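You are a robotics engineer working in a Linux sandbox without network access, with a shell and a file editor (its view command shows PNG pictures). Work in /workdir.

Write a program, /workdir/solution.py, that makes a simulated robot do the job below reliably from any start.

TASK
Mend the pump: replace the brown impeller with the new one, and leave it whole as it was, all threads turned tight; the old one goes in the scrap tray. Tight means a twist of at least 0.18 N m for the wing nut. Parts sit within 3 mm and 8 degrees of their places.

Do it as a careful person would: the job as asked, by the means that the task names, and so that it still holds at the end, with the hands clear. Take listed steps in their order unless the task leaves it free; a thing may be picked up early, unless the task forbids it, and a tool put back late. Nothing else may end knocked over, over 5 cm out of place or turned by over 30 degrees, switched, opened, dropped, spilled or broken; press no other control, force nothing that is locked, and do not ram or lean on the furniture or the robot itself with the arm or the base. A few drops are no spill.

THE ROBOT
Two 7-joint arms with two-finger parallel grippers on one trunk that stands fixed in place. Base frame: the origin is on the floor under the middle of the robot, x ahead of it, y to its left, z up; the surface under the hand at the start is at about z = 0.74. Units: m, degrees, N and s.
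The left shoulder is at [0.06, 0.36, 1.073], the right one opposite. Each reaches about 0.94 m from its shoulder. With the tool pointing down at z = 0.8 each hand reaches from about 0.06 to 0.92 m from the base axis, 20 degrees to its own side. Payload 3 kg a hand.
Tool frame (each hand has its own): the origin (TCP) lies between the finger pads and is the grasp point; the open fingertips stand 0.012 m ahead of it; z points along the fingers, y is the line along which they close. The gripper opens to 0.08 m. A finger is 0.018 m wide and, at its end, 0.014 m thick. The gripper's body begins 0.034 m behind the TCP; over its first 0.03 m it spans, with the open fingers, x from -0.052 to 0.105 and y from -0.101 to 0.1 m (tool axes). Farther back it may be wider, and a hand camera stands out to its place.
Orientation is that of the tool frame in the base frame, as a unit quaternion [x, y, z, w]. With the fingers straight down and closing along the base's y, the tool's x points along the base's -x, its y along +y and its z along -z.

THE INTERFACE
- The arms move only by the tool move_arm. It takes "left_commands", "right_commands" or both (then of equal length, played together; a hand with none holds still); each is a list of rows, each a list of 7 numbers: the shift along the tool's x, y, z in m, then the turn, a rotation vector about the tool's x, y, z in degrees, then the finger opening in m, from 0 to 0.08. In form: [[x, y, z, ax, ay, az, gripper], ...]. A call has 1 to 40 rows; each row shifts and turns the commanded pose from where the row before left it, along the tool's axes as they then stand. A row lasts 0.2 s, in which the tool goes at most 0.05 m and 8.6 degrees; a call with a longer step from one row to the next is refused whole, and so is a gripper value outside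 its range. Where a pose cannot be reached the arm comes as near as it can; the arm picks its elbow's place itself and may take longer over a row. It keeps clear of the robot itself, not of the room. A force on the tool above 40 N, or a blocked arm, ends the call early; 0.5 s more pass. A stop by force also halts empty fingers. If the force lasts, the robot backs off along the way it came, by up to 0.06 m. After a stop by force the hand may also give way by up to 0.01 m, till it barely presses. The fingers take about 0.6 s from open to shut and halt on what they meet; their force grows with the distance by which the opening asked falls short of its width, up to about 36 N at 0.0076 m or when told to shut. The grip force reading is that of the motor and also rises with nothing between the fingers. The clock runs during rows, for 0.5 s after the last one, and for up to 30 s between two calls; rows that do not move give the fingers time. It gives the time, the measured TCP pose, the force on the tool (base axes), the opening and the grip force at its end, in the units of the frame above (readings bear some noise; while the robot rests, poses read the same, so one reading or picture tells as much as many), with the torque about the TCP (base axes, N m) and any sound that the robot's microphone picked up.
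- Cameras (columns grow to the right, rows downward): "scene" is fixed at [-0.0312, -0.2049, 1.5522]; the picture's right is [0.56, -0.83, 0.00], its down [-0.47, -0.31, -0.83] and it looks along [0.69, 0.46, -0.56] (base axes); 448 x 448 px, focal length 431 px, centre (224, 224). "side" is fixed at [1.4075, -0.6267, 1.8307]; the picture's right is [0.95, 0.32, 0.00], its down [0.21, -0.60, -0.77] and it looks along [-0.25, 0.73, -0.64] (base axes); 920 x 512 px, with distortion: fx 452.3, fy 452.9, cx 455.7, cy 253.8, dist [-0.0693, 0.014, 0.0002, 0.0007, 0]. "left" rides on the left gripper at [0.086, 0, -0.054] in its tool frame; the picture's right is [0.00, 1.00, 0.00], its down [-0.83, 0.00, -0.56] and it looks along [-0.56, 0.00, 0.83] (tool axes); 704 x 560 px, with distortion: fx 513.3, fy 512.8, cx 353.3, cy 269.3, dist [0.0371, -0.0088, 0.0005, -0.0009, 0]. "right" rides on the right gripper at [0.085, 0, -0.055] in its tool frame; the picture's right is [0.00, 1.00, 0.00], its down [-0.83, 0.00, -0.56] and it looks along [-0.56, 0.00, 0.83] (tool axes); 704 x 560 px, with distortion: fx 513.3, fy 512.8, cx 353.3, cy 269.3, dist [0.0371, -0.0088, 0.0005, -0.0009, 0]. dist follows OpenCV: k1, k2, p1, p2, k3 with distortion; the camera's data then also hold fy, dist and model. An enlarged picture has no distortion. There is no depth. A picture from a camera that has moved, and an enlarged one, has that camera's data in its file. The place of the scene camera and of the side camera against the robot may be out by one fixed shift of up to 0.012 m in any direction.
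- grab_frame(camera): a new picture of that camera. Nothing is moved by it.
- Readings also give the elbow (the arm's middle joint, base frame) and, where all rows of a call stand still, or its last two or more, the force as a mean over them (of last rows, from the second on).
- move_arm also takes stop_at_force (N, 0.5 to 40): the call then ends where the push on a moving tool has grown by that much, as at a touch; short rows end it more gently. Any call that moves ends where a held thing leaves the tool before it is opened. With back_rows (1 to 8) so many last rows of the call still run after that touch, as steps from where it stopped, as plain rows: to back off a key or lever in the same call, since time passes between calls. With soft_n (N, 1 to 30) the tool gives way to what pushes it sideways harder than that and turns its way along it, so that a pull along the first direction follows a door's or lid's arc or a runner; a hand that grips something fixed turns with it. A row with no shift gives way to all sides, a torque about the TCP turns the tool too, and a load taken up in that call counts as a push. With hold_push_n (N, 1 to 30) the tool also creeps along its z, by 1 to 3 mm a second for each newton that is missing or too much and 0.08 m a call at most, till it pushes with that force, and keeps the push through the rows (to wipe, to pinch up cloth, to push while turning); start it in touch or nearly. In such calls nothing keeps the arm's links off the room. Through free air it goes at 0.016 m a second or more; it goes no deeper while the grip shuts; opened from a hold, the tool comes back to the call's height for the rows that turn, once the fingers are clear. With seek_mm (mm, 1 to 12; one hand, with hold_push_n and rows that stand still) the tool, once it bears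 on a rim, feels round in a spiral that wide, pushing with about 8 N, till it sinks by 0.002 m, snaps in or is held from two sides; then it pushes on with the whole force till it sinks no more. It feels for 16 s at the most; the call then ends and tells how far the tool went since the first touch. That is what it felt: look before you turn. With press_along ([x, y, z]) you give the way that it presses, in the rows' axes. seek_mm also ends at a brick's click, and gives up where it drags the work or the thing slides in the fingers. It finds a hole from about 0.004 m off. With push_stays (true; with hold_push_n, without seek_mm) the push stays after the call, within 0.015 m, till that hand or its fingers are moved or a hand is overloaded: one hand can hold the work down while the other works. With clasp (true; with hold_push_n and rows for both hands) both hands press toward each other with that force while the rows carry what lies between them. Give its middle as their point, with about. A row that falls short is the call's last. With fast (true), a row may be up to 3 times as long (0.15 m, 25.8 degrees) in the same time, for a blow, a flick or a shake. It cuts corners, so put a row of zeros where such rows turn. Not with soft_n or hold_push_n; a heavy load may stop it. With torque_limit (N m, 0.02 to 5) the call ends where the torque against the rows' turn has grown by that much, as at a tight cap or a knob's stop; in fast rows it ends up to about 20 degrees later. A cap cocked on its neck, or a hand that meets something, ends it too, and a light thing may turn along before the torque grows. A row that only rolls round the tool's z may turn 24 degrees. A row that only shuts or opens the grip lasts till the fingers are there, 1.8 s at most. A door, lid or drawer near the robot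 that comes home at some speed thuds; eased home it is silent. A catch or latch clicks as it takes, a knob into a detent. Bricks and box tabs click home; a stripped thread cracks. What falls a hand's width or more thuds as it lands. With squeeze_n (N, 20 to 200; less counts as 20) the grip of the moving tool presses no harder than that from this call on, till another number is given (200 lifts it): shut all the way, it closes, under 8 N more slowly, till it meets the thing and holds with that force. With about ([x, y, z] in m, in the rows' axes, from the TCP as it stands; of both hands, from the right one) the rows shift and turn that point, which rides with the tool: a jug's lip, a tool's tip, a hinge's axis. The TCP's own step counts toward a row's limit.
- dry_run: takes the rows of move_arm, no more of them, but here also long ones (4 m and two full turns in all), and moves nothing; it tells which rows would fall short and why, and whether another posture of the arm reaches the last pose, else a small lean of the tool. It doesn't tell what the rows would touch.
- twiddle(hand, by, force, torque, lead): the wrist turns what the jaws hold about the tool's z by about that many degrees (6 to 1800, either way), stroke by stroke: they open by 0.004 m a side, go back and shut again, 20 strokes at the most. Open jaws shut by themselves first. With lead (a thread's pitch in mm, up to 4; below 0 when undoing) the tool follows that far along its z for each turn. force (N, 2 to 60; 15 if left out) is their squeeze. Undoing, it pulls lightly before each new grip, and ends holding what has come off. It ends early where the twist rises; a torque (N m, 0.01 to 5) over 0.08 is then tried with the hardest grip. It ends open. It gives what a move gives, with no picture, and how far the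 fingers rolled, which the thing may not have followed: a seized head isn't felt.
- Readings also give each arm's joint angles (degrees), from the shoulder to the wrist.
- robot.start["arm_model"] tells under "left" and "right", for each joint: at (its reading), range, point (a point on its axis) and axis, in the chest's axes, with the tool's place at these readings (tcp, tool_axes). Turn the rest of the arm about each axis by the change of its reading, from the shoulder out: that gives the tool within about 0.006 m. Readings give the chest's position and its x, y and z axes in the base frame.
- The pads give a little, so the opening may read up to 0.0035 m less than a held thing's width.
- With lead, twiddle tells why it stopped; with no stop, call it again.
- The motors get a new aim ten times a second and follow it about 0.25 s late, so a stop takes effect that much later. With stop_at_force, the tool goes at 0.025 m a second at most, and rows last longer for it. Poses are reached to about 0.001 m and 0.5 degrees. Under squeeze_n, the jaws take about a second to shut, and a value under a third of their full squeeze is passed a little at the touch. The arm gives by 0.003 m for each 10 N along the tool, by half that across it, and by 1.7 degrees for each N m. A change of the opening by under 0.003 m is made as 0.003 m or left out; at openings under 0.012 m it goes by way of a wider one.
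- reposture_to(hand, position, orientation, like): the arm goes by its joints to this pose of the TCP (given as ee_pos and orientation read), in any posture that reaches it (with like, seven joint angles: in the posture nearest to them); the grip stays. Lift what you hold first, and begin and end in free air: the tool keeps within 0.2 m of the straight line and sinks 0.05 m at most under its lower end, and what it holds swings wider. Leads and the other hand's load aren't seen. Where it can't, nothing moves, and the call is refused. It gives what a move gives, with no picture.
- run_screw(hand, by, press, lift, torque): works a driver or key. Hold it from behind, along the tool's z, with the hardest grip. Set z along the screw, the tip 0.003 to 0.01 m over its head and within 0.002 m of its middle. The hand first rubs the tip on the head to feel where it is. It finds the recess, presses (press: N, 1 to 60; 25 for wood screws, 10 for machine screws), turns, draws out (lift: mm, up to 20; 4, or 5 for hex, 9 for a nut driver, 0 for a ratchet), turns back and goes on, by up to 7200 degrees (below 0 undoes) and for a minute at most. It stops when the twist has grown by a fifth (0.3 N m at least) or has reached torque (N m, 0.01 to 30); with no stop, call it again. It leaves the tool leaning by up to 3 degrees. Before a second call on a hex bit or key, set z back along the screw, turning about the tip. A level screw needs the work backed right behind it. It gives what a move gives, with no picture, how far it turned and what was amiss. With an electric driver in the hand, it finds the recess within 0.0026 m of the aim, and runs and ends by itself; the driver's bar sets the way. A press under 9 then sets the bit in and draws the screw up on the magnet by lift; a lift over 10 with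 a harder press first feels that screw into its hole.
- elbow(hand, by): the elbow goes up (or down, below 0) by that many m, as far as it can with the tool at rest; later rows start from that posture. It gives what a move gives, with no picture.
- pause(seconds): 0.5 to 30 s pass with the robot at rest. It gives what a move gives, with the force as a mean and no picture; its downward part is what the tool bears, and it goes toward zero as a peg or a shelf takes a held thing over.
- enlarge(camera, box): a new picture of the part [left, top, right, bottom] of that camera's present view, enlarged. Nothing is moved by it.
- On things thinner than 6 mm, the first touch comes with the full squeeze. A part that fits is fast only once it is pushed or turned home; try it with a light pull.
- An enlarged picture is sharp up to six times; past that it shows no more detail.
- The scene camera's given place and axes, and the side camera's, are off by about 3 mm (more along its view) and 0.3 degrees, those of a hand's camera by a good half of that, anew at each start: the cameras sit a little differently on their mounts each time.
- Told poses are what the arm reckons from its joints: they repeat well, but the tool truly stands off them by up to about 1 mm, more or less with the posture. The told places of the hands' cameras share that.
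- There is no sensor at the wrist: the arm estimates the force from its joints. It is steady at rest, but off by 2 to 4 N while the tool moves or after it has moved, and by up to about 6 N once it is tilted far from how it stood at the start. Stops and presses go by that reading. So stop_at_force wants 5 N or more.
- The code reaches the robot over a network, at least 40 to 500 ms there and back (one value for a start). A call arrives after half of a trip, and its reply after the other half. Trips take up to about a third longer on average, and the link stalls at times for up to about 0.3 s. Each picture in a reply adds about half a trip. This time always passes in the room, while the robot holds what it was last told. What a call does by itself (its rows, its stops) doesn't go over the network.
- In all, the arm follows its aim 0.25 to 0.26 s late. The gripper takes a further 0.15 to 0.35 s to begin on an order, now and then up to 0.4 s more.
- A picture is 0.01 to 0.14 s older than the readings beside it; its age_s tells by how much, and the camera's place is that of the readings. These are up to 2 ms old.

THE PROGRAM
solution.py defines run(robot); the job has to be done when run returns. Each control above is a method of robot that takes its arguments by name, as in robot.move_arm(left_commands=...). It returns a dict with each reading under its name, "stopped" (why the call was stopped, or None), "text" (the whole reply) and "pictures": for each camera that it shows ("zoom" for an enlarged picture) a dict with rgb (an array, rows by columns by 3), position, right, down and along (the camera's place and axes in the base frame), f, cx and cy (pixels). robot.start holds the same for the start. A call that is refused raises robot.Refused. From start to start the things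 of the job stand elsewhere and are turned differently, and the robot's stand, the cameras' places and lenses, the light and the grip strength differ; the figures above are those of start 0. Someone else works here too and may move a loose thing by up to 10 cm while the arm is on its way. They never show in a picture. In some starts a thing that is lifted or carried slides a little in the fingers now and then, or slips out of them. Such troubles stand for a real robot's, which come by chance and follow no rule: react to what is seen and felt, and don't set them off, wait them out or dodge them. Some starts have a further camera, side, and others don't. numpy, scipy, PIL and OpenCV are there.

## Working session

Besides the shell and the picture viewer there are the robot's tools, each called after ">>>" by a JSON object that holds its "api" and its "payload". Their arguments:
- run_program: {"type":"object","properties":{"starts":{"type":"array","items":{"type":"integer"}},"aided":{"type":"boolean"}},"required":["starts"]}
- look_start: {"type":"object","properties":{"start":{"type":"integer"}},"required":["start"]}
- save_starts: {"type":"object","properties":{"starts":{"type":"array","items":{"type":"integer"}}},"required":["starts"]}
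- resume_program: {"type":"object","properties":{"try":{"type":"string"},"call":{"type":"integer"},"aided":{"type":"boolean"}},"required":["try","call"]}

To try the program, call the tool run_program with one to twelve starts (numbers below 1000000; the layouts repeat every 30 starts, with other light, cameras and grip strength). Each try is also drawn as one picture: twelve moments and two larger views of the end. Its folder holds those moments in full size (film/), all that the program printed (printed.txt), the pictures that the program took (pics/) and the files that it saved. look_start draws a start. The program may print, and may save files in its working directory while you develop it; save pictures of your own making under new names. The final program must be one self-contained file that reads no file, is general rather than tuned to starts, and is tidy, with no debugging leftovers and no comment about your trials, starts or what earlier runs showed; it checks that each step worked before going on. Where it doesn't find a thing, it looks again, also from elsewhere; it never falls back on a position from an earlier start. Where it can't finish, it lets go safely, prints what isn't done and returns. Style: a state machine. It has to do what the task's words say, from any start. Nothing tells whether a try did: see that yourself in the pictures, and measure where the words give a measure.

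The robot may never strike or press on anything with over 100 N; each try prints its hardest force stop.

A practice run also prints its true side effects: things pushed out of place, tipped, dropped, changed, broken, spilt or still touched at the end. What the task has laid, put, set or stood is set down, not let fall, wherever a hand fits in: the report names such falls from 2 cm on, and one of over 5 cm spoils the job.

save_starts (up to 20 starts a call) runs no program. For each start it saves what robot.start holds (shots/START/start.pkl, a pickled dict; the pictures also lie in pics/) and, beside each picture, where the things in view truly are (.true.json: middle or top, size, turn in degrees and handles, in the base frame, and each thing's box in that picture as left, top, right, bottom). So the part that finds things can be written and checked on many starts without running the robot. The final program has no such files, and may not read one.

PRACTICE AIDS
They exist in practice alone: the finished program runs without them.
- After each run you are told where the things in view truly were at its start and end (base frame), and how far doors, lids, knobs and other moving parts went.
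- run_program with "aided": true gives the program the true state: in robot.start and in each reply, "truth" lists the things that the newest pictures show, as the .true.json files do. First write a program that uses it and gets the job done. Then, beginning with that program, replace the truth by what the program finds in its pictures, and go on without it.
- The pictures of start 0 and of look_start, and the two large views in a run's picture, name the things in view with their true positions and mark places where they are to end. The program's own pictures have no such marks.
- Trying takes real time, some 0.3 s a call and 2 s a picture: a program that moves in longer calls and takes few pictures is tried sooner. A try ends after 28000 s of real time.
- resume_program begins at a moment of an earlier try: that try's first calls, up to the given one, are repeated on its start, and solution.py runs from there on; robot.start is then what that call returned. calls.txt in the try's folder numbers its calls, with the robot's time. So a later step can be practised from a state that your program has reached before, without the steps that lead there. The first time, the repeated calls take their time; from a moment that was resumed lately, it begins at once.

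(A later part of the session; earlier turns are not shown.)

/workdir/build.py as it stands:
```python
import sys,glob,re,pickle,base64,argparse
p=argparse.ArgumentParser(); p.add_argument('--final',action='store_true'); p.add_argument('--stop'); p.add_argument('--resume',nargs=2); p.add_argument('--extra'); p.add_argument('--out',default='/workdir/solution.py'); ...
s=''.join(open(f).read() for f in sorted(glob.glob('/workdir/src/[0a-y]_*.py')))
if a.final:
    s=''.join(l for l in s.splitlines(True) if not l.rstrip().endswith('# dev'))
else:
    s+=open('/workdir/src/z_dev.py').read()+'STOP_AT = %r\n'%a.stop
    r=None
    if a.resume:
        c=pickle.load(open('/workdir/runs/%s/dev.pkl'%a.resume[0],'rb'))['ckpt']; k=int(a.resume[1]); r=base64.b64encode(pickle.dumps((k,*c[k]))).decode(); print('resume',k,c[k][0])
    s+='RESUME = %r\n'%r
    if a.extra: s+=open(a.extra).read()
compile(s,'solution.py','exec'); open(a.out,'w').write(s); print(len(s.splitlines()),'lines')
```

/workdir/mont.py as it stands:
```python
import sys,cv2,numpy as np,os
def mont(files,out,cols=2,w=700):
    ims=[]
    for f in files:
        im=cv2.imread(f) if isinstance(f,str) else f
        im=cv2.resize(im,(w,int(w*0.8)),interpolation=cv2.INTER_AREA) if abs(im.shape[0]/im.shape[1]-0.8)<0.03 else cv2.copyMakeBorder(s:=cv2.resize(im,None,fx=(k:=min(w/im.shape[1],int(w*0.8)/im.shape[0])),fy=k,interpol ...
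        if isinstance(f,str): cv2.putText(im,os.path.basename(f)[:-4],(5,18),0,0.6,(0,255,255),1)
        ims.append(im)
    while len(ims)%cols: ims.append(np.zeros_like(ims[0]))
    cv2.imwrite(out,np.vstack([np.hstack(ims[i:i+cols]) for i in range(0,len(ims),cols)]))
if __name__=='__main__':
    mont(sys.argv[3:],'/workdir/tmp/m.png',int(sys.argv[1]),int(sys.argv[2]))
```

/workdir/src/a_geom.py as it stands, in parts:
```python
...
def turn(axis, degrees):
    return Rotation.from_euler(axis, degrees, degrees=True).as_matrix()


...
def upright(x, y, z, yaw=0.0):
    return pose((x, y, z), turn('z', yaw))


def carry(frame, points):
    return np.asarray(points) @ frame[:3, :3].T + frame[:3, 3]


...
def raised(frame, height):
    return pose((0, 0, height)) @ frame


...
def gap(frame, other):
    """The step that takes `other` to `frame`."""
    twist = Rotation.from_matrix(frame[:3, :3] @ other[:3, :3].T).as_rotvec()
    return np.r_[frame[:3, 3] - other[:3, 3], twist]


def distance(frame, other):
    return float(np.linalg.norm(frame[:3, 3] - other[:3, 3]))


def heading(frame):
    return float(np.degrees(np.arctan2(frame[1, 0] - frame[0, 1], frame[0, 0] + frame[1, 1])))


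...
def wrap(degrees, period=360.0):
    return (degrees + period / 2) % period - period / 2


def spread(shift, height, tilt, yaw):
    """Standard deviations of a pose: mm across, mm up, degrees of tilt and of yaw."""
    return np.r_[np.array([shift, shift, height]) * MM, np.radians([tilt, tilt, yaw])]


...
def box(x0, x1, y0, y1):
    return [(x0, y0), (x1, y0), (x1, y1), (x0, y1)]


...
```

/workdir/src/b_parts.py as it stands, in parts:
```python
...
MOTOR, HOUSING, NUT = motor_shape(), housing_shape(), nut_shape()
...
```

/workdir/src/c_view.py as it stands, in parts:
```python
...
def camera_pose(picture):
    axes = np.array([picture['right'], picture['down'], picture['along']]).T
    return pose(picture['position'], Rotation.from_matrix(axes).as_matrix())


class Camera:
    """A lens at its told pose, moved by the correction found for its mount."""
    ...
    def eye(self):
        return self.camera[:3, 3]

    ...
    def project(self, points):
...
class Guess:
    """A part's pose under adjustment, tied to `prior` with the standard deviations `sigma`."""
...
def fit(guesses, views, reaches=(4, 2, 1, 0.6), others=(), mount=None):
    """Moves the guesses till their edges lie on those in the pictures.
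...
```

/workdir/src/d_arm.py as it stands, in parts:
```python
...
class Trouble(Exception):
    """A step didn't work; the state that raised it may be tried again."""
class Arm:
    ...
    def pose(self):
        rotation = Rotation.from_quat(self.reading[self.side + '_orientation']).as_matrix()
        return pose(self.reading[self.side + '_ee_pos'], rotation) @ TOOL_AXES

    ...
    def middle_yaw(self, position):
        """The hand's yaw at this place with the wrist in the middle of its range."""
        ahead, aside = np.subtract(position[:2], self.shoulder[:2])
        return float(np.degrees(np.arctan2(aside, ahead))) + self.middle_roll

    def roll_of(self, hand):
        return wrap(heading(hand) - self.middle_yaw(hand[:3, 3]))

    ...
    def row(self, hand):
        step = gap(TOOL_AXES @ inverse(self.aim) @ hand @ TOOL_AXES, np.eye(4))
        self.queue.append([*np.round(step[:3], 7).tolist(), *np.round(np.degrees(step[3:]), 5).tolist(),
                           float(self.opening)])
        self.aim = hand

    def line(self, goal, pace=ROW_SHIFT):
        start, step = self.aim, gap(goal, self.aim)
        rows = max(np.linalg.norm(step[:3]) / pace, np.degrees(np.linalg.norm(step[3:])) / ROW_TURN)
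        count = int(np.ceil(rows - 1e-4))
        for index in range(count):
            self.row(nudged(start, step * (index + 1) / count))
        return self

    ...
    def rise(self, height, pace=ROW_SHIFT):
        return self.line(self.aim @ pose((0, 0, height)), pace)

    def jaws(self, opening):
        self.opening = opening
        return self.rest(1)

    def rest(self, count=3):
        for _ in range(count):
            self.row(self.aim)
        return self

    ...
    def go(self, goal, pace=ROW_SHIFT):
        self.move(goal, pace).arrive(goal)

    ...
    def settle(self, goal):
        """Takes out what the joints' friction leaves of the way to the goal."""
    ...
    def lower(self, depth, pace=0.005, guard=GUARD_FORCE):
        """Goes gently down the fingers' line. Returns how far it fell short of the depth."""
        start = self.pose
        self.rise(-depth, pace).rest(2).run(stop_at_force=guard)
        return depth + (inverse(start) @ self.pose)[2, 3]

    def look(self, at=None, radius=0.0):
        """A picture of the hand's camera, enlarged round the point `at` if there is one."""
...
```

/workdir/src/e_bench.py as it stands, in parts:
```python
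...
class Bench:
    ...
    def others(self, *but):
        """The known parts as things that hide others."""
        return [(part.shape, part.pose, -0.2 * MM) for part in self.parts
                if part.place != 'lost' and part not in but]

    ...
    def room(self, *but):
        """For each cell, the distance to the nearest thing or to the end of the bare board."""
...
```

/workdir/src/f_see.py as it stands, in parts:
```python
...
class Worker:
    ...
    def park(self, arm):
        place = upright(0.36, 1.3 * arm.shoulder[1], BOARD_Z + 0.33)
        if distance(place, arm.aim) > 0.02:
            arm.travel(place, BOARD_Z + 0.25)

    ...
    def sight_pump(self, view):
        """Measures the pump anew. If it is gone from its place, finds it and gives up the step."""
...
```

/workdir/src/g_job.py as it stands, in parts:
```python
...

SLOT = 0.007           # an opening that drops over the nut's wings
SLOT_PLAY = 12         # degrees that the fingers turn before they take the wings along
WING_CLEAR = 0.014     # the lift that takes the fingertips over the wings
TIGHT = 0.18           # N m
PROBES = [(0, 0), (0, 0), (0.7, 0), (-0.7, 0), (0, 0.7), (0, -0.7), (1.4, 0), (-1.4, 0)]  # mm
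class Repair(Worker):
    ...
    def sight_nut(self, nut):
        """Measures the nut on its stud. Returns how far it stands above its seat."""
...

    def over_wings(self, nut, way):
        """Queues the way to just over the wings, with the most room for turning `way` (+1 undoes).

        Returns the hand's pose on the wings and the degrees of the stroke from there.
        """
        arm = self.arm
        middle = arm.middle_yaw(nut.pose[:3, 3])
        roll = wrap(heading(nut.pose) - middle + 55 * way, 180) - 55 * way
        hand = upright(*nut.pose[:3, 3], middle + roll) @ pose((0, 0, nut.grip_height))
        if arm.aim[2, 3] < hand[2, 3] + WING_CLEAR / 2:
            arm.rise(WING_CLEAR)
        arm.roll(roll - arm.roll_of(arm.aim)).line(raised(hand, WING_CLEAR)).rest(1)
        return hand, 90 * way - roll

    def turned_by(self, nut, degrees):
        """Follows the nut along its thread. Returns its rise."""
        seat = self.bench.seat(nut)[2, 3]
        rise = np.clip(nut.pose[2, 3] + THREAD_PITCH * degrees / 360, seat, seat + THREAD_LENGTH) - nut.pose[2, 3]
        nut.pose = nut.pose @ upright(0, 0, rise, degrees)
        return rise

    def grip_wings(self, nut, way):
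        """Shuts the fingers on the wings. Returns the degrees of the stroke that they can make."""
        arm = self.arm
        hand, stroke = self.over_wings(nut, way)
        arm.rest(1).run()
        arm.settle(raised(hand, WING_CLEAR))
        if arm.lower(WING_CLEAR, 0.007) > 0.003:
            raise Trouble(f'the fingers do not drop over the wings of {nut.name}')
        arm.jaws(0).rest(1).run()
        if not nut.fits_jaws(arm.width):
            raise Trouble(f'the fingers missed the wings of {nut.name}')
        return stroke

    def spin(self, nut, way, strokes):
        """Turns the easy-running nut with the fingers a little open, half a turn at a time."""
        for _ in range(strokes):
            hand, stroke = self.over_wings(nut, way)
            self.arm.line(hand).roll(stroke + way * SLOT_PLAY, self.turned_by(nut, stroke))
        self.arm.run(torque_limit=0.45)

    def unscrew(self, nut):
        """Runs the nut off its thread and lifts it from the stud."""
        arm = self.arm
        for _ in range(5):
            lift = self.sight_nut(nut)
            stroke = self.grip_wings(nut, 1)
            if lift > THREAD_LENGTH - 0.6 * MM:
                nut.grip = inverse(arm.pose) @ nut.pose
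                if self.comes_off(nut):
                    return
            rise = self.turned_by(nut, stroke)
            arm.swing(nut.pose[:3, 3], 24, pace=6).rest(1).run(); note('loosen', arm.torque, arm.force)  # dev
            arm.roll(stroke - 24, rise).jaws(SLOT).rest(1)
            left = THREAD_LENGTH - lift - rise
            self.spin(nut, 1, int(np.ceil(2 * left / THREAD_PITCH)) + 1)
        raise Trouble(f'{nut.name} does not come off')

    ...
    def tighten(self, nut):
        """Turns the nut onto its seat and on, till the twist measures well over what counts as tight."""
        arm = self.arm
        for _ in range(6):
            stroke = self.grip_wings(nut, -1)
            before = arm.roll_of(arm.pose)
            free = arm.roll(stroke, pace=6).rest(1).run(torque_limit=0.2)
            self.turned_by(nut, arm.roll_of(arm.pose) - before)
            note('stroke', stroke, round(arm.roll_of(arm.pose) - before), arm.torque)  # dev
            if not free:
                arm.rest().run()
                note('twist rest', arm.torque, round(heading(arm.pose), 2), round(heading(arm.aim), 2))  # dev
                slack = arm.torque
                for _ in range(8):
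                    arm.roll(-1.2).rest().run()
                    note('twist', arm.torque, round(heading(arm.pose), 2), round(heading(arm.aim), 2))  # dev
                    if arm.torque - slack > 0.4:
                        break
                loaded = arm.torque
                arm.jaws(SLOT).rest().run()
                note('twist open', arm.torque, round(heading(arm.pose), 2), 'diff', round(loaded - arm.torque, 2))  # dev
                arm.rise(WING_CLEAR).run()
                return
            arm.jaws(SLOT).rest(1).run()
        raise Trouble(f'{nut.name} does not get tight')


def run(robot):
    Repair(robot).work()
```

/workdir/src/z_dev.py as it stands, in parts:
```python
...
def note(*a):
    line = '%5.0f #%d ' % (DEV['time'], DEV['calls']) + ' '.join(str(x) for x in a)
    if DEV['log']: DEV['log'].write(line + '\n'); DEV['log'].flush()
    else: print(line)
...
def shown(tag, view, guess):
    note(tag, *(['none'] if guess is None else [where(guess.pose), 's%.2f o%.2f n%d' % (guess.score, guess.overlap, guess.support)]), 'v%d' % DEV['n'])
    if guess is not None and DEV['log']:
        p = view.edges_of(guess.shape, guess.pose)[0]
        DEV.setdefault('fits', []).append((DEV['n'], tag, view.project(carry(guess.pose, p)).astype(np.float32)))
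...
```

```bash
cd /workdir && python3 - <<'E'
p='src/g_job.py'; s=open(p).read()
a=s.index("    def over_wings(self"); b=s.index("    def turned_by(self")
s=s[:a]+'''    def in_line_with(self, nut, way):
        """The hand's pose on the wings that leaves most room for turning `way` (+1 undoes), and that room."""
        middle = self.arm.middle_yaw(nut.pose[:3, 3])
        roll = wrap(heading(nut.pose) - middle + 55 * way, 180) - 55 * way
        return upright(*nut.pose[:3, 3], middle + roll), 90 * way - roll

    def straddle(self, nut, way, height):
        """Drops the open fingers over the wings, `height` above the nut's foot. Returns the room for turning."""
        arm = self.arm
        for _ in range(4):
            hand, _ = self.in_line_with(nut, way)
            arm.line(raised(arm.aim, max(0.0, hand[2, 3] + OVER_WINGS - arm.aim[2, 3])))
            arm.roll(arm.roll_of(hand) - arm.roll_of(arm.aim)).line(raised(hand, OVER_WINGS)).rest(2).run()
            view = self.look(arm)
            self.sight_pump(view)
            guess = Guess(NUT, nut.pose, spread(0.15, 0.3, 0.5, 12))
            fit([guess], [view], (2.5, 1.5, 0.8), self.bench.others(nut))
            shown('wings', view, guess); note('  off', (gap(nut.pose, hand)[:2] * 1000).round(1), 'yaw %.1f dz %.2f' % (wrap(heading(guess.pose) - heading(nut.pose)), (guess.pose[2, 3] - nut.pose[2, 3]) * 1000))  # dev
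            if guess.score > 0.7 and guess.support > 25:
                nut.pose = upright(*nut.pose[:3, 3], heading(guess.pose))
            aimed, (hand, stroke) = hand, self.in_line_with(nut, way)
            if distance(hand, aimed) < 0.003 and abs(wrap(heading(hand) - heading(aimed))) < 20:
                if height < SLOT_HEIGHT:
                    arm.settle(raised(hand, OVER_WINGS))
                else:
                    arm.line(raised(hand, OVER_WINGS))
                if arm.lower(OVER_WINGS - height, 0.005) < 0.003:
                    return stroke
                self.sight_nut(nut)
        raise Trouble(f'the fingers do not drop over the wings of {nut.name}')

'''+s[b:]
a=s.index("        hand, stroke = self.over_wings(nut, way)\n        arm.rest(1).run()"); b=s.index("        arm.jaws(0).rest(1).run()\n        if not nut.fits_jaws")
s=s[:a]+"        stroke = self.straddle(nut, way, nut.grip_height)\n"+s[b:]
a=s.index("        for _ in range(strokes):"); b=s.index("    def unscrew(self")
s=s[:a]+'''        for _ in range(strokes):
            stroke = self.straddle(nut, way, SLOT_HEIGHT)
            if not self.arm.roll(stroke + way * SLOT_PLAY, self.turned_by(nut, stroke)).run(torque_limit=0.45):
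                return

'''+s[b:]
s=s.replace('''SLOT = 0.007           # an opening that drops over the nut's wings
SLOT_PLAY = 12         # degrees that the fingers turn before they take the wings along
WING_CLEAR = 0.014     # the lift that takes the fingertips over the wings
''','''SLOT = 0.011           # an opening that drops over the nut's wings
SLOT_PLAY = 21         # degrees that the fingers turn before they take the wings along
SLOT_HEIGHT = 0.028    # the hand's height above the nut's foot for that
OVER_WINGS = 0.038     # the height at which the fingertips pass over the wings
''')
s=s.replace("arm.rise(WING_CLEAR).run()","arm.rise(OVER_WINGS - nut.grip_height).run()")
open(p,'w').write(s)
E
grep -n WING_CLEAR src/*; python3 build.py
```

```text
1767 lines
```

>>> {"api": "run_program", "payload": {"starts": [0,4,13,7], "aided": true}}

```text
start 0: the program ran to its end; ended at 594 s after 352 calls; force stops 0; side effects: none; picture: runs/016_start0/film.png
truly, at the start (base frame, m): drain pump motor middle [0.566, 0.159, 0.784], turned -121.0 degrees; impeller middle [0.572, 0.008, 0.762], turned 160.0 degrees; pump housing middle [0.566, 0.159, 0.832], turned -121.0 degrees; wing nut middle [0.609, 0.133, 0.817], turned -121.0 degrees; wing nut middle [0.562, 0.215, 0.817], turned -121.0 degrees; wing nut middle [0.515, 0.137, 0.817], turned -121.0 degrees; scrap tray top [0.612, -0.132, 0.754], turned -91.0 degrees; scrap tray middle [0.612, -0.132, 0.761], turned -91.0 degrees; green parts board middle [0.575, 0.159, 0.745], turned -91.0 degrees; drain pump leaflet middle [0.878, 0.205, 0.873], turned -90.0 degrees
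truly, at the end (base frame, m): drain pump motor middle [0.568, 0.159, 0.784], turned -121.0 degrees; impeller middle [0.634, 0.083, 0.762], turned 159.0 degrees; pump housing middle [0.641, 0.306, 0.78], turned -170.0 degrees; wing nut middle [0.54, 0.351, 0.76], turned -106.0 degrees; wing nut middle [0.501, -0.02, 0.76], turned -176.0 degrees; wing nut middle [0.651, -0.01, 0.76], turned -76.0 degrees; scrap tray top [0.612, -0.132, 0.754], turned -91.0 degrees; green parts board middle [0.575, 0.159, 0.745], turned -91.0 degrees; scrap tray middle [0.612, -0.132, 0.761], turned -91.0 degrees; drain pump leaflet middle [0.878, 0.205, 0.873], turned -90.0 degrees
fit_new_impeller: the left hand cannot get at the new impeller
fit_new_impeller: the right hand cannot get at the new impeller
fit_new_impeller: the right hand cannot get at the new impeller
fit_new_impeller: the right hand cannot get at the new impeller
fit_new_impeller: the right hand cannot get at the new impeller
fit_new_impeller: the right hand cannot get at the new impeller
Not done: from fit_new_impeller

start 4: the program ran to its end; ended at 716 s after 436 calls; force stops 0; side effects: pump worn is still touched; picture: runs/016_start4/film.png
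truly, at the start (base frame, m): drain pump motor middle [0.528, 0.314, 0.784], turned -69.0 degrees; impeller middle [0.429, 0.065, 0.757], turned 49.0 degrees; pump housing middle [0.528, 0.314, 0.832], turned -69.0 degrees; wing nut middle [0.575, 0.332, 0.817], turned -69.0 degrees; wing nut middle [0.481, 0.346, 0.817], turned -69.0 degrees; wing nut middle [0.514, 0.26, 0.817], turned -69.0 degrees; scrap tray top [0.563, -0.032, 0.754], turned 1.0 degrees; scrap tray middle [0.563, -0.032, 0.761], turned 1.0 degrees; green parts board middle [0.588, 0.221, 0.745], turned -88.0 degrees
truly, at the end (base frame, m): drain pump motor middle [0.527, 0.317, 0.785], turned -69.0 degrees; impeller middle [0.428, 0.065, 0.757], turned 49.0 degrees; pump housing middle [0.603, 0.141, 0.78], turned -67.0 degrees; wing nut middle [0.489, 0.5, 0.76], turned -146.0 degrees; wing nut middle [0.659, 0.45, 0.76], turned -96.0 degrees; wing nut middle [0.69, 0.21, 0.76], turned -28.0 degrees; brown impeller middle [0.524, 0.315, 0.817], turned -70.0 degrees; scrap tray top [0.563, -0.032, 0.754], turned 1.0 degrees; green parts board middle [0.588, 0.221, 0.745], turned -88.0 degrees; drain pump leaflet middle [0.87, 0.25, 0.873], turned -91.0 degrees; scrap tray middle [0.563, -0.032, 0.761], turned 1.0 degrees
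pull_old_impeller: the brown impeller did not come off
pull_old_impeller: the brown impeller did not come off
pull_old_impeller: the brown impeller did not come off
pull_old_impeller: the brown impeller did not come off
pull_old_impeller: the brown impeller did not come off
pull_old_impeller: the brown impeller did not come off
Not done: from pull_old_impeller

start 13: the program ran to its end; ended at 716 s after 444 calls; force stops 0; side effects: pump worn is still touched; picture: runs/016_start13/film.png
truly, at the start (base frame, m): drain pump motor middle [0.793, 0.078, 0.784], turned -68.0 degrees; impeller middle [0.752, 0.318, 0.762], turned -20.0 degrees; pump housing middle [0.793, 0.077, 0.832], turned -68.0 degrees; wing nut middle [0.84, 0.096, 0.817], turned -68.0 degrees; wing nut middle [0.746, 0.108, 0.817], turned -68.0 degrees; wing nut middle [0.78, 0.023, 0.817], turned -68.0 degrees; scrap tray top [0.779, -0.091, 0.754], turned -91.0 degrees; green parts board middle [0.743, 0.2, 0.745], turned -91.0 degrees; scrap tray middle [0.779, -0.091, 0.761], turned -91.0 degrees
truly, at the end (base frame, m): drain pump motor middle [0.753, 0.095, 0.785], turned -68.0 degrees; impeller middle [0.752, 0.318, 0.762], turned -20.0 degrees; pump housing middle [0.693, 0.481, 0.78], turned -64.0 degrees; wing nut middle [0.66, 0.26, 0.76], turned -115.0 degrees; wing nut middle [0.711, 0.28, 0.76], turned -142.0 degrees; wing nut middle [0.67, 0.33, 0.76], turned -138.0 degrees; brown impeller middle [0.75, 0.094, 0.817], turned -68.0 degrees; scrap tray top [0.779, -0.09, 0.754], turned -91.0 degrees; green parts board middle [0.743, 0.2, 0.745], turned -91.0 degrees; scrap tray middle [0.779, -0.09, 0.761], turned -91.0 degrees; drain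 pump leaflet middle [1.018, 0.186, 0.873], turned -89.0 degrees
pull_old_impeller: the brown impeller did not come off
pull_old_impeller: the brown impeller did not come off
pull_old_impeller: the brown impeller did not come off
pull_old_impeller: the brown impeller did not come off
pull_old_impeller: the brown impeller did not come off
pull_old_impeller: the brown impeller did not come off
Not done: from pull_old_impeller

start 7: the program ran to its end; ended at 769 s after 479 calls; force stops 0; side effects: pump worn is still touched; picture: runs/016_start7/film.png
truly, at the start (base frame, m): drain pump motor middle [0.622, 0.191, 0.784], turned -93.0 degrees; impeller middle [0.715, -0.088, 0.762], turned 162.0 degrees; pump housing middle [0.621, 0.191, 0.832], turned -93.0 degrees; wing nut middle [0.672, 0.188, 0.817], turned -93.0 degrees; wing nut middle [0.592, 0.238, 0.817], turned -93.0 degrees; wing nut middle [0.586, 0.147, 0.817], turned -93.0 degrees; scrap tray top [0.736, -0.2, 0.754], turned -88.0 degrees; scrap tray middle [0.736, -0.2, 0.761], turned -88.0 degrees; green parts board middle [0.687, 0.089, 0.745], turned -88.0 degrees
truly, at the end (base frame, m): drain pump motor middle [0.617, 0.187, 0.784], turned -94.0 degrees; impeller middle [0.715, -0.088, 0.762], turned 162.0 degrees; pump housing middle [0.77, 0.328, 0.78], turned -68.0 degrees; wing nut middle [0.631, -0.001, 0.76], turned -167.0 degrees; wing nut middle [0.667, 0.4, 0.76], turned -161.0 degrees; brown impeller middle [0.612, 0.187, 0.817], turned -94.0 degrees; scrap tray top [0.736, -0.2, 0.754], turned -88.0 degrees; green parts board middle [0.686, 0.089, 0.745], turned -88.0 degrees; drain pump leaflet middle [0.977, 0.074, 0.873], turned -89.0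 degrees; scrap tray middle [0.736, -0.2, 0.761], turned -88.0 degrees
pull_old_impeller: the brown impeller did not come off
pull_old_impeller: the brown impeller did not come off
pull_old_impeller: the brown impeller did not come off
pull_old_impeller: the brown impeller did not come off
pull_old_impeller: the brown impeller did not come off
pull_old_impeller: the brown impeller did not come off
Not done: from pull_old_impeller
```

```bash
cd /workdir/runs; cat > ../lg.sh <<'E'
#!/bin/bash
# lg.sh RUN [from-regex] [n] : the log, compact
f=/workdir/runs/$1/log.txt
awk -v r="${2:-.}" '$0~r{p=1} p' $f | sed 's/stopped in//; s/(.* hand): the force on the tool//; s/changed by as much as was asked; the commanded pose now li/guard/; s/  */ /g; s/^ //; s/\[ /[/g; s/ o0.00//' | grep -v -E "${4:-^$}" | head -${3:-60} | cut -c1-150
E
chmod +x ../lg.sh; ../lg.sh 016_start0 take_off_nuts 45 ' pump \(| wings '; echo; ../lg.sh 016_start0 take_off_housing 60
```

```text
21 #13 ===== take_off_nuts
24 #16 nut (609.4 133.4 807.0) y-121.1 t0.2 s0.89 o0.12 n135 v8
24 #16 nut on stud (0.0 -0.1 -0.1) y-0.1 t0.2
26 #18 off [-0.4 -0. ] yaw -0.2 dz -0.04
26 #18 settle [-0. -0.2 0.4] [-0.1 -0.1 -0.3]
31 #21 loosen 0.2 [-3.8 4.1 2.2]
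36 #23 off [0.3 -0.3] yaw -0.7 dz 0.15
43 #27 off [-0. 0.3] yaw -0.9 dz -0.08
50 #31 off [-0.5 -0.2] yaw -0.5 dz -0.07
58 #35 off [0.6 0.3] yaw -1.9 dz -0.07
66 #39 off [-0.2 -0. ] yaw -1.4 dz -0.10
74 #43 off [-0.1 -0.4] yaw -0.6 dz -0.11
82 #47 off [0.5 0.5] yaw -0.7 dz -0.10
89 #51 off [-0.3 -0.2] yaw -2.4 dz -0.11
97 #55 off [0. -0.] yaw -2.4 dz -0.14
105 #59 off [-0.2 -0.1] yaw -2.6 dz -0.08
112 #63 off [0.2 0.3] yaw -2.7 dz -0.12
119 #67 off [-0.2 0. ] yaw -0.4 dz -0.16
127 #71 off [0.1 -0.3] yaw -4.3 dz -0.09
135 #76 nut (609.4 133.1 812.7) y-17.9 t0.2 s0.93 o0.25 n156 v24
135 #76 nut on stud (0.0 -0.0 5.7) y103.1 t0.2
138 #78 off [-0.2 0.2] yaw -0.0 dz -0.03
139 #79 settle [-0.2 -0.1 -0.4] [0.1 0.1 -0.2]
143 #82 nut pull 0.5 [-0.8 0.5 -4.2]
146 #84 loosen -0.12 [-1.3 2.4 0.9]
152 #86 off [0.4 -0.2] yaw -0.3 dz -0.25
159 #91 nut (609.3 133.6 813.0) y48.7 t0.6 s0.89 o0.17 n141 v28
159 #91 nut on stud (-0.0 -0.3 6.0) y169.7 t0.6
161 #93 off [-0.4 -0. ] yaw -0.4 dz 0.06
162 #94 settle [-0.2 0.1 0. ] [-0.1 -0. 0.2]
167 #97 nut pull 2.4 [-0.9 1.1 1.2]
168 #98 nut pull 6.8 [-1.7 0.2 0.5]
173 #100 short left [0.0015 0.0004 -0.0037 0.0041 0.0011 -0.0062] (540.0 349.8 815.1) y-106.2 t0.1
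174 #103 load wing nut 1 (0.7 0.1 -24.8) y179.9 t0.6 s0.89 n66 v31
174 #103 grip moved [0.91 0.13 0.29] [-0. -0.6 -0.3]
178 #105 set down wing nut 1 short -0.1 [0.8 2.7 1.3] (540.0 350.0 750.0) y74.0 t0.0
180 #106 ===== take_off_nuts
184 #109 nut (562.1 215.3 806.8) y-121.1 t0.1 s0.94 o0.25 n156 v33
184 #109 nut on stud (-0.0 0.0 -0.1) y0.0 t0.1
187 #111 off [0.1 -0.2] yaw -0.1 dz -0.05
191 #114 settle [-0.4 -0.8 -0.4] [-0.3 -0.2 -0.2]
196 #117 loosen -0.12 [-3.3 2.7 1.6]
200 #119 off [-0.4 -0.5] yaw -0.6 dz 0.23
208 #123 off [0.1 0.1] yaw 0.7 dz 0.16
216 #127 off [-0. -0.1] yaw -0.5 dz 0.16

512 #299 ===== take_off_housing
516 #301 pump (563.3 161.1 750.0) y-121.3 t0.1 s0.81 n418 v81
521 #305 settle [0.4 -0.2 0.1] [-0.2 0.2 -0.1]
525 #307 grasp housing 0.0294 [0. 0.1 1.1]
531 #310 load housing (0.6 -0.1 -54.7) y-90.0 t0.2 s0.85 n251 v82
531 #310 grip moved [0.32 -0.1 -0.44] [0. 0. 0.]
535 #312 set down housing short 1.1 [-0.4 2.2 -0.8] (640.0 310.0 750.0) y-170.0 t0.0
537 #313 ===== pull_old_impeller
540 #315 pump (563.4 161.1 750.0) y-121.3 t0.1 s0.86 n405 v83
545 #319 settle [-0.6 0.2 -0.2] [0. 0. -0.1]
548 #321 grasp brown impeller 0.0148 [-3.3 2.5 1.5]
549 #322 pull 2.1 [-2.4 1.8 -6.6] 0.0148
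551 #323 pull 3.7 [-2.1 3.1 -9.7] 0.0148
552 #324 pull 6.4 [-1.1 2.1 -9.7] 0.0148
553 #325 pull 16.1 [-1.1 0.5 0.1] 0.0148
554 #326 pull 17.6 [-1. 1.8 1.2] 0.0148
555 #327 pull 20.1 [-1.2 1.3 1.5] 0.0148
556 #328 pull 23.0 [-0.2 1.4 1.8] 0.0148
558 #329 pull 25.5 [-0.4 2. -0.8] 0.0148
559 #331 pulled (565.3 161.1 750.1) y-121.4 t0.2 s0.85 n338 v84
559 #331 pulled [-1.5 1.8 -0.1] 0.0148
559 #331 ===== scrap_old_impeller
562 #333 refit scrap tray (612.5 -135.5 744.3) y-1.3 t1.0 s0.62 o0.82 n72 v85
566 #335 set down brown impeller short 1.1 [1. 0.3 -0.3] (612.5 -135.5 752.8) y-133.0 t0.0
568 #336 ===== fit_new_impeller
572 #338 refit new impeller (570.0 5.7 749.9) y70.3 t0.5 s0.31 o0.56 n56 v86
572 #338 spot new impeller (572.3 7.9 750.3) y70.1 t0.0 s0.92 o0.88 n165 v86
574 #340 refit new impeller (572.3 7.8 750.4) y70.0 t0.0 s0.50 o-0.00 n175 v87
576 #342 refit new impeller (573.0 8.2 750.2) y68.2 t0.3 s0.04 o-0.00 n6 v88
576 #342 spot new impeller (634.9 83.3 750.0) y69.2 t0.3 s0.88 o0.93 n155 v88
576 #342 PRINT fit_new_impeller: the left hand cannot get at the new impeller
577 #343 ===== fit_new_impeller
594 #352 calibrate (635.0 82.8 750.0) y69.0 t0.1 s0.86 n619 v92
594 #352 mount right (0.9 1.8 -1.4) y0.0 t0.0 [0.02 0.04 0.02]
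594 #352 PRINT fit_new_impeller: the right hand cannot get at the new impeller
594 #352 ===== fit_new_impeller
594 #352 PRINT fit_new_impeller: the right hand cannot get at the new impeller
594 #352 ===== fit_new_impeller
594 #352 PRINT fit_new_impeller: the right hand cannot get at the new impeller
594 #352 ===== fit_new_impeller
594 #352 PRINT fit_new_impeller: the right hand cannot get at the new impeller
594 #352 ===== fit_new_impeller
594 #352 PRINT fit_new_impeller: the right hand cannot get at the new impeller
594 #352 PRINT Not done: from fit_new_impeller
```

```bash
cd /workdir/runs && for s in 4 13 7; do ../lg.sh 016_start$s pull_old 17; echo; grep -E "stop|nut on stud|nut pull|load|set down" 016_start$s/log.txt | cut -c1-120 | sed 's/  */ /g' | tr '\n' ';' | cut -c1-1500; echo; done
```

```text
564 #324 ===== pull_old_impeller
568 #326 pump (523.5 314.8 750.0) y-68.7 t0.1 s0.82 n385 v88
571 #328 settle [0. 0.2 0. ] [0.2 0.1 -0.3]
574 #330 grasp brown impeller 0.0149 [-1.3 -0.1 1.7]
576 #331 pull 0.1 [-1. 0.2 -5.3] 0.0149
577 #332 pull 1.8 [-2.4 0.5 -11.8] 0.0149
578 #333 pull 4.0 [-1.4 -2.1 -9.5] 0.0149
579 #334 pull 10.4 [-0.7 -2. -11.2] 0.0149
581 #335 pull 12.4 [-2. 0.1 -11.5] 0.0149
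582 #336 pull 14.4 [-2.7 -1.4 -11. ] 0.0149
583 #337 pull 17.4 [-1.3 -0.9 -10.6] 0.0149
584 #338 pull 20.4 [-3.6 -2.2 -12.4] 0.0149
586 #340 pulled (523.9 316.7 751.1) y-69.0 t0.7 s0.30 n121 v89
586 #340 pulled [-2.5 -2.1 -12.1] 0.0149
589 #341 PRINT pull_old_impeller: the brown impeller did not come off
590 #342 ===== pull_old_impeller
592 #344 pump (523.5 314.9 749.9) y-68.7 t0.1 s0.83 n387 v90

 26 #16 nut on stud (-0.0 0.1 0.2) y-0.2 t0.2; 108 #59 stop left stopped in row 5 (left hand): the force on the tool changed by as much as was asked; the commanded p; 116 #63 stop left stopped in row 4 (left hand): the force on the tool changed by as much as was asked; the commanded p; 118 #66 nut on stud (-0.0 0.1 4.3) y43.4 t0.2; 142 #81 nut on stud (-0.0 0.1 5.4) y113.5 t0.1; 171 #98 nut on stud (-0.0 0.1 5.6) y115.6 t0.1; 183 #106 nut pull 3.6 [-2.2 -1.4 -1.5]; 184 #107 nut pull 7.5 [-1.1 -0.5 -1.7]; 189 #111 load wing nut 1 (-1.2 0.2 -23.8) y179.6 t0.8 s0.90 o0.00 n75 v34; 194 #113 set down wing nut 1 short 0.1 [-1.3 -0.6 0.8] (490.0 500.0 750.0) y33.1 t0.0; 199 #117 nut on stud (-0.1 -0.1 -0.1) y0.3 t0.4; 318 #181 nut on stud (-0.1 -0.1 5.9) y135.3 t0.4; 330 #189 nut pull 0.1 [ 0.1 -1.9 -6.1]; 346 #198 nut on stud (-0.3 -0.1 5.5) y116.1 t0.6; 357 #206 nut pull 2.7 [-2.2 -0.5 -1.5]; 358 #207 nut pull 7.6 [-1.8 -1.4 -0.8]; 364 #211 load wing nut 2 (-0.4 0.2 -23.5) y179.5 t0.7 s0.90 o0.00 n70 v59; 368 #213 set down wing nut 2 short 0.4 [-3.3 -1.2 4.2] (660.0 450.0 750.0) y83.3 t0.0; 374 #217 nut on stud (0.1 -0.0 0.0) y-0.0 t0.2; 482 #274 stop left stopped in row 5 (left hand): the force on the tool changed by as much as was asked; the commanded ; 487 #278 nut on stud (0.1 -0.1 5.6) y40.5 t0.3; 495 #284 nut pull 1.1 [-2. -2.5 -5.6]; 517 #297 nut on stud (0.1 -0.1 5.8) y105.2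 t0.1; 525 #302 nut pull 3.1 [-1.9 -0.9 -0.3]; 526 #303 nut pull 7.0 [-0.7 -1.7 -0.6]; 532 #307 load

562 #326 ===== pull_old_impeller
565 #328 pump (748.4 93.1 749.9) y-67.6 t0.1 s0.80 n375 v86
571 #332 settle [0.4 -0.4 -0.3] [0.2 -0.2 0.3]
574 #334 grasp brown impeller 0.015 [0.3 0.2 0.5]
576 #335 pull -0.3 [1.8 -0.1 -7. ] 0.015
577 #336 pull 0.5 [0.8 0.8 -10.6] 0.015
578 #337 pull 3.1 [0.6 0.4 -11.1] 0.015
579 #338 pull 8.9 [0.6 -0.2 -11.2] 0.015
580 #339 pull 11.4 [0.4 -0.7 -10.9] 0.015
582 #340 pull 14.2 [1. -0.4 -11.1] 0.015
583 #341 pull 16.6 [1.2 -0.1 -10.9] 0.015
584 #342 pull 19.0 [0.7 -0.4 -11.2] 0.015
586 #344 pulled (749.1 95.4 750.6) y-67.8 t1.0 s0.26 n104 v87
586 #344 pulled [1. -0.3 -11.1] 0.015
588 #345 PRINT pull_old_impeller: the brown impeller did not come off
590 #346 ===== pull_old_impeller
591 #348 pump (748.5 92.7 749.8) y-67.6 t0.1 s0.79 n371 v88

 49 #31 nut on stud (-0.0 0.1 0.0) y-0.2 t0.2; 164 #94 nut on stud (-0.0 0.1 5.5) y96.9 t0.1; 172 #100 nut pull 2.0 [ 1. -0.4 0. ]; 174 #101 nut pull 6.4 [ 1. -0.1 -0.9]; 180 #106 load wing nut 1 (0.7 0.6 -25.1) y-179.9 t0.1 s0.90 o0.00 n64 v31; 184 #108 set down wing nut 1 short -0.1 [ 0.5 -0.2 1.5] (660.0 260.0 750.0) y65.2 t0.0; 189 #112 nut on stud (-0.0 -0.1 -0.0) y0.0 t0.2; 307 #176 nut on stud (-0.1 -0.1 5.5) y149.9 t0.3; 317 #184 nut pull 0.0 [ 2.1 -1.1 -8.2]; 340 #197 nut on stud (-0.3 -0.2 5.7) y95.1 t0.9; 350 #205 nut pull 2.6 [ 0.4 -0.3 -0.8]; 351 #206 nut pull 6.1 [ 0.2 -0.3 0. ]; 356 #210 load wing nut 2 (0.3 0.6 -24.9) y-179.7 t0.5 s0.89 o0.00 n64 v57; 360 #212 set down wing nut 2 short -0.1 [-0.2 0.8 1.6] (710.0 280.0 750.0) y38.1 t0.0; 366 #216 nut on stud (0.1 -0.1 -0.1) y0.1 t0.3; 482 #280 nut on stud (0.1 -0.1 5.0) y35.3 t0.3; 515 #299 nut on stud (0.3 -0.2 6.0) y89.5 t0.5; 527 #307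 nut pull 3.0 [ 1.3 0.6 -0.3]; 528 #308 nut pull 6.8 [0.9 0.7 0.1]; 533 #312 load wing nut 3 (-0.1 0.6 -25.3) y-179.4 t0.2 s0.91 o0.00 n69 v83; 538 #314 set down wing nut 3 short -0.2 [ 0.6 -0.4 3. ] (670.0 330.0 750.0) y42.3 t0.0; 556 #323 load housing (-0.1 0.7 -54.2) y-29.8 t0.2 s0.73 o0.00 n203 v85; 560 #325 set down housing short -0.5 [0.7 0.8 2.6] (690.0 480.0 750.0) y-64.2 t0.0;

627 #364 ===== pull_old_impeller
630 #366 pump (613.0 188.8 750.0) y-94.0 t0.1 s0.84 n395 v97
635 #370 settle [0.4 -0.2 0. ] [0.1 -0. 0. ]
638 #372 grasp brown impeller 0.0149 [-0.3 1.9 1.2]
640 #373 pull 2.1 [0.2 3.4 -3.7] 0.0149
641 #374 pull 3.6 [-1.2 0.4 -9.7] 0.0149
642 #375 pull 6.4 [-1.6 1.8 -9.6] 0.0149
643 #376 pull 11.7 [-1.7 0.9 -11.6] 0.0149
644 #377 pull 14.5 [-1.5 1.3 -12.2] 0.0149
645 #378 pull 17.3 [-2.3 1.3 -10.5] 0.0149
646 #379 pull 19.7 [-1.5 3.2 -9.9] 0.0149
648 #380 pull 22.3 [-1.7 0.1 -11.1] 0.0149
649 #382 pulled (613.8 190.0 751.4) y-94.3 t0.7 s0.24 n93 v98
649 #382 pulled [-1. -0.3 -11.6] 0.0149
651 #383 PRINT pull_old_impeller: the brown impeller did not come off
653 #384 ===== pull_old_impeller
654 #386 pump (612.7 188.3 750.1) y-94.0 t0.1 s0.84 n391 v99

 24 #16 nut on stud (-0.0 0.1 -0.0) y-0.1 t0.0; 138 #78 nut on stud (0.0 0.0 4.9) y124.1 t0.0; 174 #98 nut on stud (0.0 0.1 6.2) y122.9 t0.2; 182 #104 nut pull 2.2 [-1.6 0.4 1.9]; 183 #105 nut pull 7.0 [-2.1 0.9 -0.8]; 188 #109 load wing nut 1 (-0.7 -0.6 -25.9) y179.8 t1.0 s0.89 o0.00 n82 v33; 192 #111 set down wing nut 1 short 0.5 [-2.7 0.8 -0.1] (630.0 0.0 750.0) y12.4 t0.0; 199 #115 nut on stud (0.0 0.1 -0.0) y-0.1 t0.1; 313 #179 nut on stud (0.0 0.0 3.5) y166.4 t0.2; 373 #214 nut on stud (0.3 0.2 5.7) y125.3 t0.7; 382 #220 nut pull 2.3 [-3. 0.5 -0.8]; 383 #221 nut pull 6.9 [-1.8 -0.2 0. ]; 387 #225 load wing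 nut 2 (-1.6 -0.5 -25.4) y-179.5 t0.1 s0.90 o0.00 n85 v63; 391 #227 set down wing nut 2 short 1.1 [-1. -0.8 0.8] (610.0 380.0 750.0) y47.2 t0.0; 397 #231 nut on stud (0.1 -0.0 -0.0) y-0.0 t0.1; 511 #295 nut on stud (0.1 -0.1 3.0) y1.4 t0.2; 579 #334 nut on stud (0.3 -0.2 6.1) y116.7 t0.4; 590 #342 nut pull 3.4 [-3.1 0.9 0.9]; 591 #343 nut pull 6.6 [-1.7 0.3 -0.3]; 596 #347 load wing nut 3 (-0.9 -0.5 -25.1) y179.9 t0.8 s0.92 o0.00 n80 v94; 600 #349 set down wing nut 3 short 1.4 [-2.3 0.9 2.4] (670.0 400.0 750.0) y18.6 t0.0; 621 #361 load housing (0.1 -0.4 -54.3) y-90.4 t0.1 s0.85 o0.00 n235 v96; 625 #363 set down housing short 1.7 [-1.7 0.9 -0.9] (740.0 330.0 750.0) y-107.8 t0.0;
```

```bash
cd /workdir/runs && ../lg.sh 016_start7 '#231 nut' 46 ' pump \(' | cut -c1-110 | paste - - | cut -c1-170; ../lg.sh 016_start4 '#5[3-9] wings' 14 ' pump \(' 
```

```text
397 #231 nut (584.9 145.2 806.8) y-92.5 t0.2 s0.93 o0.26 n156 v65	397 #231 nut on stud (0.1 -0.0 -0.0) y-0.0 t0.1
400 #233 wings (584.8 145.0 806.9) y-92.5 t0.1 s0.85 n133 v66	400 #233 off [-0.1 -0.3] yaw -0.0 dz -0.08
403 #236 settle [0.3 -0. -0.3] [-0.1 0.1 0.2]	408 #239 loosen 0.3 [-1.3 4.4 -0.3]
412 #241 wings (583.2 145.1 807.4) y23.6 t0.3 s0.84 n138 v67	412 #241 off [-1.7 0.2] yaw 1.5 dz -0.05
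420 #245 wings (583.1 145.2 807.8) y-159.0 t0.3 s0.83 n131 v68	420 #245 off [-0.1 0.1] yaw -1.6 dz -0.07
428 #249 wings (583.3 145.2 808.4) y21.5 t0.2 s0.80 n126 v69	428 #249 off [0.1 -0. ] yaw -1.2 dz -0.10
435 #253 wings (583.1 145.1 808.9) y-159.5 t0.2 s0.83 n137 v70	435 #253 off [-0.2 -0. ] yaw -2.2 dz -0.13
442 #257 wings (583.0 145.2 809.3) y19.7 t0.2 s0.84 n138 v71	442 #257 off [-0.1 0.1] yaw -2.9 dz -0.10
450 #261 wings (583.2 145.3 810.0) y-160.0 t0.3 s0.85 n141 v72	450 #261 off [0.3 0.1] yaw -2.6 dz -0.11
459 #265 wings (583.1 145.3 810.2) y28.2 t0.2 s0.56 n92 v73	459 #265 off [-0.1 -0. ] yaw 5.5 dz -0.32
466 #269 wings (583.1 145.2 810.2) y-153.9 t0.4 s0.54 n89 v74	466 #269 off [-0.1 -0.1] yaw 3.4 dz -0.62
474 #273 wings (583.4 145.4 810.8) y26.3 t0.5 s0.53 n88 v75	474 #273 off [0.2 0.1] yaw 3.7 dz -0.92
481 #277 wings (583.5 145.4 810.8) y-150.6 t0.2 s0.53 n88 v76	481 #277 off [0. -0.1] yaw 6.7 dz -1.19
488 #281 wings (583.0 145.1 812.5) y24.1 t0.2 s0.37 n61 v77	488 #281 off [-0.2 -0.1] yaw 1.4 dz 0.02
495 #285 wings (583.3 145.2 812.9) y-154.2 t0.5 s0.33 n55 v78	495 #285 off [0.3 0.1] yaw 3.1 dz -0.15
502 #289 wings (583.2 145.2 813.1) y24.8 t0.5 s0.34 n55 v79	502 #289 off [-0.2 0. ] yaw 2.1 dz -0.27
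509 #292 short left [-0.0009 -0. -0.0056 -0.0025 -0.0013 -0.0031] (583.1 145.3 892.4) y-35.1 t0.0	511 #295 nut (583.4 144.9 809.6) y-91.6 t0.2 s0.94 o0.28 n159 v81
511 #295 nut on stud (0.1 -0.1 3.0) y1.4 t0.2	513 #297 wings (583.4 144.8 810.0) y-91.2 t0.3 s0.87 n140 v82
513 #297 off [-0.1 -0.3] yaw 0.4 dz -0.08	517 #300 settle [0. 0.1 0.2] [-0. -0.2 0.1]
521 #303 loosen 0.19 [0.5 0.1 2.1]	526 #305 wings (580.9 145.0 810.4) y20.6 t0.2 s0.83 n142 v83
526 #305 off [-2.5 0.3] yaw -1.1 dz -0.12	534 #309 wings (581.2 145.1 811.0) y-158.2 t0.2 s0.82 n130 v84
534 #309 off [0.2 0.2] yaw -0.7 dz -0.12	542 #313 wings (581.1 145.0 811.5) y21.4 t0.2 s0.84 n139 v85
542 #313 off [-0.1 -0.1] yaw -1.2 dz -0.09	550 #317 wings (580.8 145.2 812.0) y-157.7 t0.3 s0.83 n131 v86
98 #54 wings (574.8 332.0 810.8) y-139.6 t0.3 s0.81 n134 v17
98 #54 off [-0.1 -0.1] yaw -1.5 dz -0.20
106 #58 wings (574.9 332.1 811.1) y39.7 t0.4 s0.48 n78 v18
106 #58 off [0. 0.1] yaw -2.2 dz -0.25
108 #59 stop left row 5 guard [-1.8 1. 1.9] (575.0 332.0 844.2) y-137.8 t0.1
114 #62 wings (575.0 332.2 811.5) y-139.4 t0.2 s0.48 n82 v19
114 #62 off [0. -0.] yaw -1.3 dz -0.61
116 #63 stop left row 4 guard [-3.4 -2.1 1.2] (575.4 332.3 844.2) y-138.1 t0.2
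118 #66 nut (574.9 332.1 811.0) y-25.8 t0.3 s0.95 o0.30 n156 v21
118 #66 nut on stud (-0.0 0.1 4.3) y43.4 t0.2
120 #68 wings (575.0 332.3 811.4) y-26.3 t0.3 s0.86 n138 v22
120 #68 off [0.1 0.2] yaw -0.6 dz -0.06
127 #72 wings (574.8 332.5 811.2) y46.2 t0.4 s0.79 n134 v23
127 #72 off [-0.2 0.2] yaw 4.2 dz -0.19
```

```bash
cd /workdir && cat > tmp/x2.py <<'E'
def EXTRA(job, state):
    L,R=job.left,job.right; robot=L.robot
    job.park(R)
    out=[]
    for yaw in (-56,34):
        L.go(upright(0.55,0.15,0.92,yaw)); L.jaws(0.012).rest(2).run()
        p=robot.start['pictures']['scene']; c=Camera(p,camera_pose(p),np.eye(4)); m=c.project(carry(L.pose,(0,0,0.1)))
        z=robot.enlarge(camera='scene',box=[int(m[0]-105),int(m[1]-105),int(m[0]+105),int(m[1]+105)])['pictures']['zoom']
        c=Camera(z,camera_pose(z),np.eye(4)); im=np.ascontiguousarray(np.asarray(z['rgb'])[...,::-1])
        for x0,x1,col in ((-0.105,0.052,(0,0,255)),(-0.032,0.032,(0,255,0))):
            for h in (0.034,0.064):
                q=c.project(carry(L.pose,[(x,y,h) for x,y in box(x0,x1,-0.101,0.101)])); cv2.polylines(im,[q.round().astype(np.int32)],True,col,1)
        cv2.imwrite('hand%d.png'%(yaw+56),im)
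    def dry(lp,rp):
        rows={}
        for a,g in ((L,lp),(R,rp)):
            keep=a.aim; 
            for h in g: a.row(h)
            rows[a.side+'_commands']=a.queue; a.queue=[]; a.aim=keep
        return robot.dry_run(**rows)
    R.jaws(0.012).run()
    C=np.array([0.55,0.05,0.95])
    first=True
    for phi,theta,cam in ((0,40,'out'),(15,35,'out'),(25,35,'out'),(35,35,'out'),(0,0,'out'),(0,20,'out'),(30,0,'out'),(0,75,'in')):
        lp=pose(C)@upright(0,0,0,-90)@pose(rotation=turn('y',-phi))
        L.go(lp)
        ds=np.r_[0.3,np.arange(0.2,0.029,-0.01)]
        base=upright(0,0,0,90)@pose(rotation=turn('y',-theta)) if cam=='out' else upright(0,0,0,-90)@pose(rotation=turn('y',theta))
        rps=[pose(C+(0,-d,-0.012))@base for d in ds]
        r=dry([L.aim]*len(rps),rps)
        note('phi',phi,'theta',theta,cam,'|',r['text'][:900 if first else 330].replace('\n',' / '))
        if first: note([k for k in r])
        first=False
E
python3 build.py --extra tmp/x2.py
```

```text
1800 lines
```

>>> {"api": "run_program", "payload": {"starts": [0], "aided": true}}

```text
start 0: the program ran to its end; ended at 28 s after 24 calls; force stops 0; side effects: none; picture: runs/017_start0/film.png
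truly, at the start (base frame, m): drain pump motor middle [0.566, 0.159, 0.784], turned -121.0 degrees; impeller middle [0.572, 0.008, 0.762], turned 160.0 degrees; pump housing middle [0.566, 0.159, 0.832], turned -121.0 degrees; wing nut middle [0.609, 0.133, 0.817], turned -121.0 degrees; wing nut middle [0.562, 0.215, 0.817], turned -121.0 degrees; wing nut middle [0.515, 0.137, 0.817], turned -121.0 degrees; scrap tray top [0.612, -0.132, 0.754], turned -91.0 degrees; scrap tray middle [0.612, -0.132, 0.761], turned -91.0 degrees; green parts board middle [0.575, 0.159, 0.745], turned -91.0 degrees; drain pump leaflet middle [0.878, 0.205, 0.873], turned -90.0 degrees
truly, at the end (base frame, m): drain pump motor middle [0.566, 0.159, 0.784], turned -121.0 degrees; impeller middle [0.572, 0.008, 0.762], turned 160.0 degrees; pump housing middle [0.566, 0.159, 0.832], turned -121.0 degrees; wing nut middle [0.609, 0.133, 0.817], turned -121.0 degrees; wing nut middle [0.562, 0.215, 0.817], turned -121.0 degrees; wing nut middle [0.515, 0.137, 0.817], turned -121.0 degrees; scrap tray top [0.612, -0.132, 0.754], turned -91.0 degrees; green parts board middle [0.575, 0.159, 0.745], turned -91.0 degrees; scrap tray middle [0.612, -0.132, 0.761], turned -91.0 degrees; drain pump leaflet middle [0.878, 0.205, 0.873], turned -90.0 degrees
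```

```bash
cd /workdir && cat runs/017_start0/log.txt; python3 mont.py 2 640 runs/017_start0/hand0.png runs/017_start0/hand90.png
```

```text
   16 #10 phi 0 theta 40 out | every row is in reach
   16 #10 ['stopped', 'text', 'every row is in reach', 'truth', 'pictures']
   17 #12 phi 15 theta 35 out | every row is in reach
   19 #14 phi 25 theta 35 out | every row is in reach
   21 #16 phi 35 theta 35 out | every row is in reach
   23 #18 phi 0 theta 0 out | right hand would fall short: row 13, 14, 15, 16, 17, 18, 19 (row 13: the arm would meet the other arm; short by 0.009 m and 0.0 degrees; no clear posture reaches the last pose from here; it does with the tool turned by [21.0, 21.0, 0.0] degrees about the base axes)
   24 #20 phi 0 theta 20 out | right hand would fall short: row 19 (row 19: the arm would meet the other arm; short by 0.006 m and 0.0 degrees; no clear posture reaches the last pose from here; it does with the tool turned by [0.0, -14.0, -5.0] degrees about the base axes)
   26 #22 phi 30 theta 0 out | every row is in reach
   28 #24 phi 0 theta 75 in | every row is in reach
```

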